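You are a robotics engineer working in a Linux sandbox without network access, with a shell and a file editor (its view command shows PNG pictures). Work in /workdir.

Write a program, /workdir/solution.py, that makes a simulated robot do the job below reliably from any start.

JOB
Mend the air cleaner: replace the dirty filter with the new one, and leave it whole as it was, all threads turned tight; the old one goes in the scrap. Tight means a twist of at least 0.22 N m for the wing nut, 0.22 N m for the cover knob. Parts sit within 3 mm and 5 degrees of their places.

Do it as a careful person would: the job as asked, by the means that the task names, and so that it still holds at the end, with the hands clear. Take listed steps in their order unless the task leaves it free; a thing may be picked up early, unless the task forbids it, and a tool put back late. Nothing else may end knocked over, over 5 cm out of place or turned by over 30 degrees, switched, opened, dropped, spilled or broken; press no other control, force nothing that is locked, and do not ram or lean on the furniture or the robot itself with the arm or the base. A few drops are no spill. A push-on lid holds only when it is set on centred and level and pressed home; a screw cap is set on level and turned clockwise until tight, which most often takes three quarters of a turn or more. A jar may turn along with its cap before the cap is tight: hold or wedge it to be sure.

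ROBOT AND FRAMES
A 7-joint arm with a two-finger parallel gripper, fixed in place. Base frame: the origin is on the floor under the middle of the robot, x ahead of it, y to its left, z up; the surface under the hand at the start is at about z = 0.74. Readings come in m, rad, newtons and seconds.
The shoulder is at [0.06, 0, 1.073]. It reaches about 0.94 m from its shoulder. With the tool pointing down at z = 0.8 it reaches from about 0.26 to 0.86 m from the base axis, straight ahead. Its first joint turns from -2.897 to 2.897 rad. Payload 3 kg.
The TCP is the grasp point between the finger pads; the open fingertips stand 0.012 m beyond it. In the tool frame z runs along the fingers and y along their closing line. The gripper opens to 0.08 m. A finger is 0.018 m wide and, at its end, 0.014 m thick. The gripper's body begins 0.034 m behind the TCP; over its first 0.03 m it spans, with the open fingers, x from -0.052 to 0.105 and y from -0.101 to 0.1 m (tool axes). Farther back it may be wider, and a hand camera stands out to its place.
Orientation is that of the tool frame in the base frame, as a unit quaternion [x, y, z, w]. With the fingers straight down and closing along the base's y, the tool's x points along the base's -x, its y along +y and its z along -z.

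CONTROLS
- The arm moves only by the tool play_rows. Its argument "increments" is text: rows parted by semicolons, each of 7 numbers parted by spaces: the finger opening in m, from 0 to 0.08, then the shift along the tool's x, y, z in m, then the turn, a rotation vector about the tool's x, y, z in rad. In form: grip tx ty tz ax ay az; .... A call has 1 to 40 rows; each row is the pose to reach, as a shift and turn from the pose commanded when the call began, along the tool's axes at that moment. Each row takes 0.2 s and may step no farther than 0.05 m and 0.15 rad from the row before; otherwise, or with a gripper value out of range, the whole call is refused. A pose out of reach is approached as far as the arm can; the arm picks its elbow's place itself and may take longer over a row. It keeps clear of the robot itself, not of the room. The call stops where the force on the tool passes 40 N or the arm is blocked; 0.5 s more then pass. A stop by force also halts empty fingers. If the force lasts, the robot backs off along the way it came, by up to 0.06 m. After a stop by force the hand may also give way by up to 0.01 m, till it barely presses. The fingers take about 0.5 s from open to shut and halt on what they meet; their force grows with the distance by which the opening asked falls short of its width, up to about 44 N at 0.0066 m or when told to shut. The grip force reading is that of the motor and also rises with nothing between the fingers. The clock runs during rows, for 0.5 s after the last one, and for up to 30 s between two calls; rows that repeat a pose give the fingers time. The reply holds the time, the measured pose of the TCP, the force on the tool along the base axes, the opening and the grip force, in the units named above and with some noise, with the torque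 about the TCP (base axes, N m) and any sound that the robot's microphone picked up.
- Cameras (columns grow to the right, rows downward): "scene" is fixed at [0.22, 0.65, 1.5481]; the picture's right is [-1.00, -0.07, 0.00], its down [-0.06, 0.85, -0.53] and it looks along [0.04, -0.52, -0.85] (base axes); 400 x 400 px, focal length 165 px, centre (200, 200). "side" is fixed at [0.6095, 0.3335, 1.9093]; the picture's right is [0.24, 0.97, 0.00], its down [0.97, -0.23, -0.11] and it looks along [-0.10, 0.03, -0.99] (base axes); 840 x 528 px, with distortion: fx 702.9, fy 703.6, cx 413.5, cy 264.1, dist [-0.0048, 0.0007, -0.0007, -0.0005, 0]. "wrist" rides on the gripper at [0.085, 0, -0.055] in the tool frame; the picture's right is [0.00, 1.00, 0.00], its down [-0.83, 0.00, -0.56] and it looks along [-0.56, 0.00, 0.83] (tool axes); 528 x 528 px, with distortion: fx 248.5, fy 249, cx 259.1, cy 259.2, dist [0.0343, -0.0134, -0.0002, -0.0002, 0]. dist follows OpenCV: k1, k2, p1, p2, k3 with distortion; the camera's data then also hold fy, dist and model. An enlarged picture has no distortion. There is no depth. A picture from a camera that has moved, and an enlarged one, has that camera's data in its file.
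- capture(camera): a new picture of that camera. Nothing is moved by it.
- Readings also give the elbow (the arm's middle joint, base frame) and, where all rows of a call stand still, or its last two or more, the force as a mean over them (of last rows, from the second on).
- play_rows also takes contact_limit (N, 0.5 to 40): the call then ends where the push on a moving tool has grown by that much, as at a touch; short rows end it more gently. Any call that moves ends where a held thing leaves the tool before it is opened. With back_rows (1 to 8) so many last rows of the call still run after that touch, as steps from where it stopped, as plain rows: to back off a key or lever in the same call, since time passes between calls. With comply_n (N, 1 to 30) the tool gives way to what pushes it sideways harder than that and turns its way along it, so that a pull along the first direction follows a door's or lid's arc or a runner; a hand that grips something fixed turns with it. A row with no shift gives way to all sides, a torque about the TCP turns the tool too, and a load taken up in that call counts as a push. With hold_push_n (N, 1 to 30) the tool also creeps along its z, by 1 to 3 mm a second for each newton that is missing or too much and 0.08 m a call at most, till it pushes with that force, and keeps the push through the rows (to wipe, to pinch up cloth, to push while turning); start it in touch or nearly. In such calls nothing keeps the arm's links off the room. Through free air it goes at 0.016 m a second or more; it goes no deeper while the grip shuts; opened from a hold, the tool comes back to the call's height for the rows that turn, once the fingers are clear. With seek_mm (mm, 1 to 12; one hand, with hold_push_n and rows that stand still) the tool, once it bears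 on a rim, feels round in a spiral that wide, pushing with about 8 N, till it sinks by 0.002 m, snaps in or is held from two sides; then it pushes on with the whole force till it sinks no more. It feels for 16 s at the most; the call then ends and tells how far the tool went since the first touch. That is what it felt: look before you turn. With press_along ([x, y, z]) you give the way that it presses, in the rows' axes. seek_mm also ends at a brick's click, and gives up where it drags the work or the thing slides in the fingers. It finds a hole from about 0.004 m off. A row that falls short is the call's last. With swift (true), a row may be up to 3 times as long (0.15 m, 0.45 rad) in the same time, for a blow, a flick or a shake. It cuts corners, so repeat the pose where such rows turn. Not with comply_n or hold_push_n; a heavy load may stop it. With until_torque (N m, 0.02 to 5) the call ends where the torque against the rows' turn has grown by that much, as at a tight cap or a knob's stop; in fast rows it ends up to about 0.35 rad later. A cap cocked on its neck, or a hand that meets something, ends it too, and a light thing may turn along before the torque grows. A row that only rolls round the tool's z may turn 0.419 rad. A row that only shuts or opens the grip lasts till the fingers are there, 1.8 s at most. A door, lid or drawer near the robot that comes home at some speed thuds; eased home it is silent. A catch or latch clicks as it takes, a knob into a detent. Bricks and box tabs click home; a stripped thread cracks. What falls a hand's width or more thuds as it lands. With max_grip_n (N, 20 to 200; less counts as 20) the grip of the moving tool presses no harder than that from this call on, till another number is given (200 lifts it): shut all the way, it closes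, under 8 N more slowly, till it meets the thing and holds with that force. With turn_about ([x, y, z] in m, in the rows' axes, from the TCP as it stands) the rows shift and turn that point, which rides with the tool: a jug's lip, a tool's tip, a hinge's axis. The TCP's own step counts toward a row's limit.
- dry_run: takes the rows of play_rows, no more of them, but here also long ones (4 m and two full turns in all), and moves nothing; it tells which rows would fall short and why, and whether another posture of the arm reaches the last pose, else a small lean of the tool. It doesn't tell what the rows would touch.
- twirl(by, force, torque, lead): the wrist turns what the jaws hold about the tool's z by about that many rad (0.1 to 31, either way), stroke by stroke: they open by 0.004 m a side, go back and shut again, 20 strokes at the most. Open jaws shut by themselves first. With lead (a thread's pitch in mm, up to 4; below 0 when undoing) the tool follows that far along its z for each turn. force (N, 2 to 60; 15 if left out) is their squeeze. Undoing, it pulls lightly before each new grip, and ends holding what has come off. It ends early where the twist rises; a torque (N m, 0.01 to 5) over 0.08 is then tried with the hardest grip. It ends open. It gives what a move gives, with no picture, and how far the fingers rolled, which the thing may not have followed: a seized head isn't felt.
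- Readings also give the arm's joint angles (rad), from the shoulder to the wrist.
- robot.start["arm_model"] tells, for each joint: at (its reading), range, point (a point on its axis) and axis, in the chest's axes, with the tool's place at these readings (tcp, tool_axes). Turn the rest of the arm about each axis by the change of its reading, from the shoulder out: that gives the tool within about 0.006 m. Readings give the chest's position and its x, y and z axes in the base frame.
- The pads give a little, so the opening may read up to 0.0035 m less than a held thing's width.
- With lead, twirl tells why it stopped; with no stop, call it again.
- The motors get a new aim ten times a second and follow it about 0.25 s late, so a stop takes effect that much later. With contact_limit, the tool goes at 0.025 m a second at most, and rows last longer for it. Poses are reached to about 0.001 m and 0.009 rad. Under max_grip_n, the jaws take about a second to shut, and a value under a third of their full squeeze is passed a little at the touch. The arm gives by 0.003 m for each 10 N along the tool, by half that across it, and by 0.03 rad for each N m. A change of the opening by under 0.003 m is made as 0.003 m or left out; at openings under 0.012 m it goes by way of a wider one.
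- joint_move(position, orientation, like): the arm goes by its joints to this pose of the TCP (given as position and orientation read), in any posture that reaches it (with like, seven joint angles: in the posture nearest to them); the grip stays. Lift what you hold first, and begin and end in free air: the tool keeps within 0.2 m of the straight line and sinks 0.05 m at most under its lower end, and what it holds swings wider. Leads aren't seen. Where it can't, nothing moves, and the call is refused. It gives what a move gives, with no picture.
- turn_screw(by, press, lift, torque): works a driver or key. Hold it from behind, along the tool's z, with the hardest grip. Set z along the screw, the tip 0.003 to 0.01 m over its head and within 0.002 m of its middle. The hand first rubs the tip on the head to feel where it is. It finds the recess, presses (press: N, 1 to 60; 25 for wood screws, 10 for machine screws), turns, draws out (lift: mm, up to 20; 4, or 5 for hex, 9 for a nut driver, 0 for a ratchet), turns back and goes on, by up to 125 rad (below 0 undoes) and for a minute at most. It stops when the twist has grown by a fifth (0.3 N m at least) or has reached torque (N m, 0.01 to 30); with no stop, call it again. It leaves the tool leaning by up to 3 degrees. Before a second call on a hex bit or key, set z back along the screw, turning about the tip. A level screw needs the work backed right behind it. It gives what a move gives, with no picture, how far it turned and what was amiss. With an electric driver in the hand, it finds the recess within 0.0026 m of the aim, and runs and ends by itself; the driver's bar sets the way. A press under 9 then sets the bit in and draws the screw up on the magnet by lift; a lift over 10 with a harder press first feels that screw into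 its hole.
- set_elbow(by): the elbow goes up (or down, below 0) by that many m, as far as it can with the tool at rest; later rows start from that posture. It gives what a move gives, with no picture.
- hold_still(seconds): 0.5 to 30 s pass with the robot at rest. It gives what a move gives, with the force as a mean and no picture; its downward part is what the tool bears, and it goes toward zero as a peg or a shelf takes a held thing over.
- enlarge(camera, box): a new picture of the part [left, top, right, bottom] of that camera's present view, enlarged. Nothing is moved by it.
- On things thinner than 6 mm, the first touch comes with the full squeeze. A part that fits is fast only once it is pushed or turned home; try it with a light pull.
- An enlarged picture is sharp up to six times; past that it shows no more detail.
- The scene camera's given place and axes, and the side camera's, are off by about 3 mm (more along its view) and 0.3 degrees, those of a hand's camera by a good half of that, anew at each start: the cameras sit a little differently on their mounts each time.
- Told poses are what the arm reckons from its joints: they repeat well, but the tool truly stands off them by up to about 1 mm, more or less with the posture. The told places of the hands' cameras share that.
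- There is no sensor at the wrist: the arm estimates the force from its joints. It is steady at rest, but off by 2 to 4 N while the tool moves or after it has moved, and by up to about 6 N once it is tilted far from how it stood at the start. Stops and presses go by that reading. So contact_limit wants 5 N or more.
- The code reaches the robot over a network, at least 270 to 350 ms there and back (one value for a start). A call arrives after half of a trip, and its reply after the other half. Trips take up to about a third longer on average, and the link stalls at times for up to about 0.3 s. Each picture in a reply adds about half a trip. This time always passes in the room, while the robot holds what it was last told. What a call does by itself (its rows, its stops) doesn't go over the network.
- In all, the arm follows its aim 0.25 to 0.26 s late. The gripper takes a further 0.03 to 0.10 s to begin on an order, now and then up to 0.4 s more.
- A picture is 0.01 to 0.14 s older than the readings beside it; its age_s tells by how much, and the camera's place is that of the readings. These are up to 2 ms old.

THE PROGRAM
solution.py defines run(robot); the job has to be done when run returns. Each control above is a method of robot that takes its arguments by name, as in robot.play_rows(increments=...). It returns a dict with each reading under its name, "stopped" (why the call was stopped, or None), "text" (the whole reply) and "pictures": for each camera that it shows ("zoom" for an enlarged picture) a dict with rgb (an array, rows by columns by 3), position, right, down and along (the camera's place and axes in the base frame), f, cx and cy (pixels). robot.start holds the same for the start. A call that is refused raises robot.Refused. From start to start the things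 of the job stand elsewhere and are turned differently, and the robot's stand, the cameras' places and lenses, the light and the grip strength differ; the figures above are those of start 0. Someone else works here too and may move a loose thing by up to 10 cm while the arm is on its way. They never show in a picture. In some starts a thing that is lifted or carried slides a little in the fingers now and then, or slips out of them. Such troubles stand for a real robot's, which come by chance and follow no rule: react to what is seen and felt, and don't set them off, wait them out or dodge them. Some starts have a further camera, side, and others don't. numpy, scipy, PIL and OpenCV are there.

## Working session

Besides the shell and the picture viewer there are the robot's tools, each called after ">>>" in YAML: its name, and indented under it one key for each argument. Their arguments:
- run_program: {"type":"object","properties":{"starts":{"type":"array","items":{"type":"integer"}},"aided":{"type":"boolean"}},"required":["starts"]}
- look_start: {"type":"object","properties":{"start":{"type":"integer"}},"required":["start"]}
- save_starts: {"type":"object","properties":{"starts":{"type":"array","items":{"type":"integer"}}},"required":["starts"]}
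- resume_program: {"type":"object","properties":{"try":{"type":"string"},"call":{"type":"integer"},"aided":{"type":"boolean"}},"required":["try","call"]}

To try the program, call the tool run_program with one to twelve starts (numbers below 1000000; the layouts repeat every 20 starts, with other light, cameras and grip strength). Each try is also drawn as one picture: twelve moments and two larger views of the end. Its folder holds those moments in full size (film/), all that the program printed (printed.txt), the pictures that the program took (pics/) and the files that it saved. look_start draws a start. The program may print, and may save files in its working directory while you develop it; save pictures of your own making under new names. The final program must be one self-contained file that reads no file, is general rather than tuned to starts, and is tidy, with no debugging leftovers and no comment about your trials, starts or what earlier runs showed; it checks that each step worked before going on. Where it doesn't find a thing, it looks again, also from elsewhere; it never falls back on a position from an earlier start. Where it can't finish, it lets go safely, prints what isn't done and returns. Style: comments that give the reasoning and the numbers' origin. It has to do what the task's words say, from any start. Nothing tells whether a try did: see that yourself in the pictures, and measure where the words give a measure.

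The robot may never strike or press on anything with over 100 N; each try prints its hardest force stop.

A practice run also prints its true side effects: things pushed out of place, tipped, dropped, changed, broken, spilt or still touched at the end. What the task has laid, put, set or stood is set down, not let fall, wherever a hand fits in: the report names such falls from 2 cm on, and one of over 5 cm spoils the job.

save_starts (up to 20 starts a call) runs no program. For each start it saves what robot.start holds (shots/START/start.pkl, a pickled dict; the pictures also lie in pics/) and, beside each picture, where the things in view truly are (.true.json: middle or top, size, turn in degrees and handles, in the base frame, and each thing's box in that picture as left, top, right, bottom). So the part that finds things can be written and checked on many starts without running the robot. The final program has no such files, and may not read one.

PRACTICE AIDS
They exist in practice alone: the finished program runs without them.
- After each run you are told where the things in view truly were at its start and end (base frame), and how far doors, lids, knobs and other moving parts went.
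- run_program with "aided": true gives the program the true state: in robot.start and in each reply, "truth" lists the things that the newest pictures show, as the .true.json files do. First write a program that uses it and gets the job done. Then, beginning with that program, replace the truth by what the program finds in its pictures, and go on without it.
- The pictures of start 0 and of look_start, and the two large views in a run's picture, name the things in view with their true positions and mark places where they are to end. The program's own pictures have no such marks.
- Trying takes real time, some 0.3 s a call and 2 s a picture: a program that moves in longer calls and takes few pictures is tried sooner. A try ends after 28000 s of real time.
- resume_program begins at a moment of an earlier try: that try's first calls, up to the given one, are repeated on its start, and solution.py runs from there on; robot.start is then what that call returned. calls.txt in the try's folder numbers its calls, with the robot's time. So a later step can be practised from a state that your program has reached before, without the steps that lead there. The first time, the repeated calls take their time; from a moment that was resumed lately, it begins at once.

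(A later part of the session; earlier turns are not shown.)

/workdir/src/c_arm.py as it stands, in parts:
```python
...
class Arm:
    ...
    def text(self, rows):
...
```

```bash
cd /workdir && for s in 4026 4018; do echo == $s; cat runs/047_start$s/printed.txt; grep -nE "joint_move|hold_still" runs/047_start$s/calls.txt | cut -d: -f2 | tr '\n' ';'; echo; ls runs/047_start$s/pics | grep png | tr '\n' ' ' | cut -c1-2500; echo; done
```

```text
== 4026
filter cover: the fingers did not get it
The air cleaner is mended.
13 12.3 s joint_move;114 191.5 s joint_move;184 418.7 s joint_move;211 461.1 s joint_move;239 504.8 s joint_move;313 746.3 s joint_move;338 782.9 s joint_move;408 922.2 s joint_move;417 930.0 s joint_move;
000_scene.png 000_side.png 000_wrist.png 004_zoom.png 005_wrist.png 010_zoom.png 011_wrist.png 019_wrist.png 020_zoom.png 025_zoom.png 027_zoom.png 030_zoom.png 032_zoom.png 035_zoom.png 037_zoom.png 041_zoom.png 119_zoom.png 124_zoom.png 128_zoom.png 134_zoom.png 146_wrist.png 147_zoom.png 152_zoom.png 156_zoom.png 161_zoom.png 165_zoom.png 169_zoom.png 213_zoom.png 217_zoom.png 221_zoom.png 229_wrist.png 230_zoom.png 234_zoom.png 238_zoom.png 246_zoom.png 250_zoom.png 257_wrist.png 258_zoom.png 260_zoom.png 261_zoom.png 267_zoom.png 271_zoom.png 274_zoom.png 280_zoom.png 287_wrist.png 288_zoom.png 289_zoom.png 293_zoom.png 298_zoom.png 301_zoom.png 306_zoom.png 315_zoom.png 319_zoom.png 360_zoom.png 368_wrist.png 369_zoom.png 370_zoom.png 374_zoom.png 378_zoom.png 381_zoom.png 386_zoom.png 394_wrist.png 395_zoom.png 396_zoom.png 400_zoom.png 404_zoom.png 407_zoom.png 416_zoom.png 420_zoom.png 459_zoom.png 467_wrist.png 468_zoom.png 469_zoom.png 476_wrist.png 477_zoom.png 

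== 4018
dirty filter: it slipped in the fingers
dirty filter: something is in the way of the fingers
filter cover: it slipped in the fingers
filter cover: the fingers did not get it
cover knob: it is not where it was
The air cleaner is mended.
13 12.7 s joint_move;167 393.1 s joint_move;187 422.4 s hold_still;191 430.5 s joint_move;200 438.2 s joint_move;216 462.7 s joint_move;224 469.8 s joint_move;248 503.8 s joint_move;273 543.1 s joint_move;342 767.2 s joint_move;359 786.8 s hold_still;363 793.3 s joint_move;373 801.2 s joint_move;390 821.9 s joint_move;399 829.5 s joint_move;424 866.3 s joint_move;438 881.7 s joint_move;448 889.9 s joint_move;522 1035.7 s joint_move;531 1043.3 s joint_move;
000_scene.png 000_side.png 000_wrist.png 004_zoom.png 005_wrist.png 010_zoom.png 011_wrist.png 019_wrist.png 020_zoom.png 025_zoom.png 027_zoom.png 029_zoom.png 032_zoom.png 034_zoom.png 037_zoom.png 041_zoom.png 118_zoom.png 123_zoom.png 128_zoom.png 134_zoom.png 138_zoom.png 143_zoom.png 147_zoom.png 152_zoom.png 195_zoom.png 199_zoom.png 203_zoom.png 211_wrist.png 212_zoom.png 216_zoom.png 220_zoom.png 236_wrist.png 237_zoom.png 238_zoom.png 246_wrist.png 247_zoom.png 251_zoom.png 263_wrist.png 264_zoom.png 271_wrist.png 272_zoom.png 276_zoom.png 280_zoom.png 285_zoom.png 289_zoom.png 296_wrist.png 297_zoom.png 298_zoom.png 302_zoom.png 307_zoom.png 310_zoom.png 315_zoom.png 322_wrist.png 323_zoom.png 324_zoom.png 329_zoom.png 333_zoom.png 336_zoom.png 347_zoom.png 351_zoom.png 390_zoom.png 398_wrist.png 399_zoom.png 400_zoom.png 404_zoom.png 408_zoom.png 419_wrist.png 420_zoom.png 421_zoom.png 422_zoom.png 429_wrist.png 430_zoom.png 431_zoom.png 435_zoom.png 447_wrist.png 448_zoom.png 449_zoom.png 456_wrist.png 457_zoom.png 458_zoom.png 462_zoom.png 466_zoom.png 469_zoom.png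 475_zoom.png 482_wrist.png 483_zoom.png 484_zoom.png 488_zoom.png 496_wrist.png 497_zoom.png 498_zoom.png 499_zoom.png 506_wrist.png 507_zoom.png 508_zoom.png 512_zoom.png 517_zoom.png 520_zoom.png 525_zoom.png 533_zoom.png 536_zoom.png 576_zoom.png 583_wrist.png 584_zoom.png 585_zoom.png 592_wrist.png 593_zoom.png 
```

```bash
cd /workdir && python - <<'E'
from PIL import Image, ImageDraw
rows=[('4026',['134_zoom','146_wrist','147_zoom','152_zoom']),('4018',['408_zoom','419_wrist','435_zoom','447_wrist'])]
im=Image.new('RGB',(4*340,2*340))
for r,(s,ns) in enumerate(rows):
    for c,n in enumerate(ns):
        p=Image.open(f'runs/047_start{s}/pics/{n}.png').convert('RGB').resize((340,340))
        ImageDraw.Draw(p).text((4,4),s+' '+n,fill='yellow'); im.paste(p,(c*340,r*340))
im.save('stops.png')
E
sed -n 106,116p runs/047_start4026/calls.txt
```

```text
106 179.5 s play_rows
107 179.8 s enlarge
108 181.1 s play_rows
109 183.7 s play_rows
110 184.8 s play_rows
111 186.0 s play_rows
112 187.0 s play_rows
113 189.0 s play_rows
114 191.5 s joint_move
115 191.8 s dry_run
116 192.2 s dry_run
```

View /workdir/stops.png

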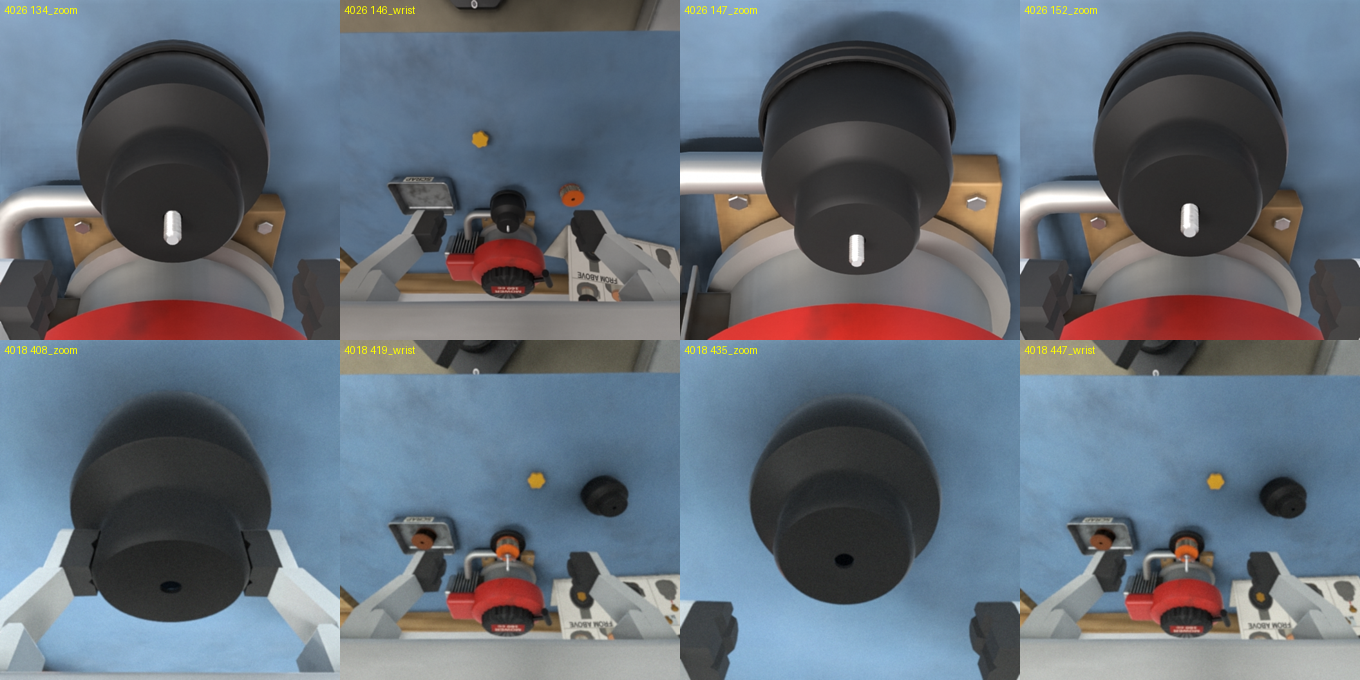

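```bash
cd /workdir && md5sum solution.py final.py runs/047_start4027/solution.py && grep -c "slipped" runs/047_start40*/printed.txt | grep -v ":0"
```

```text
7790f20f1c2e9ab751ab2dcb9a2bc221  solution.py
7790f20f1c2e9ab751ab2dcb9a2bc221  final.py
7790f20f1c2e9ab751ab2dcb9a2bc221  runs/047_start4027/solution.py
runs/047_start4016/printed.txt:3
runs/047_start4018/printed.txt:2
runs/047_start4024/printed.txt:2
```

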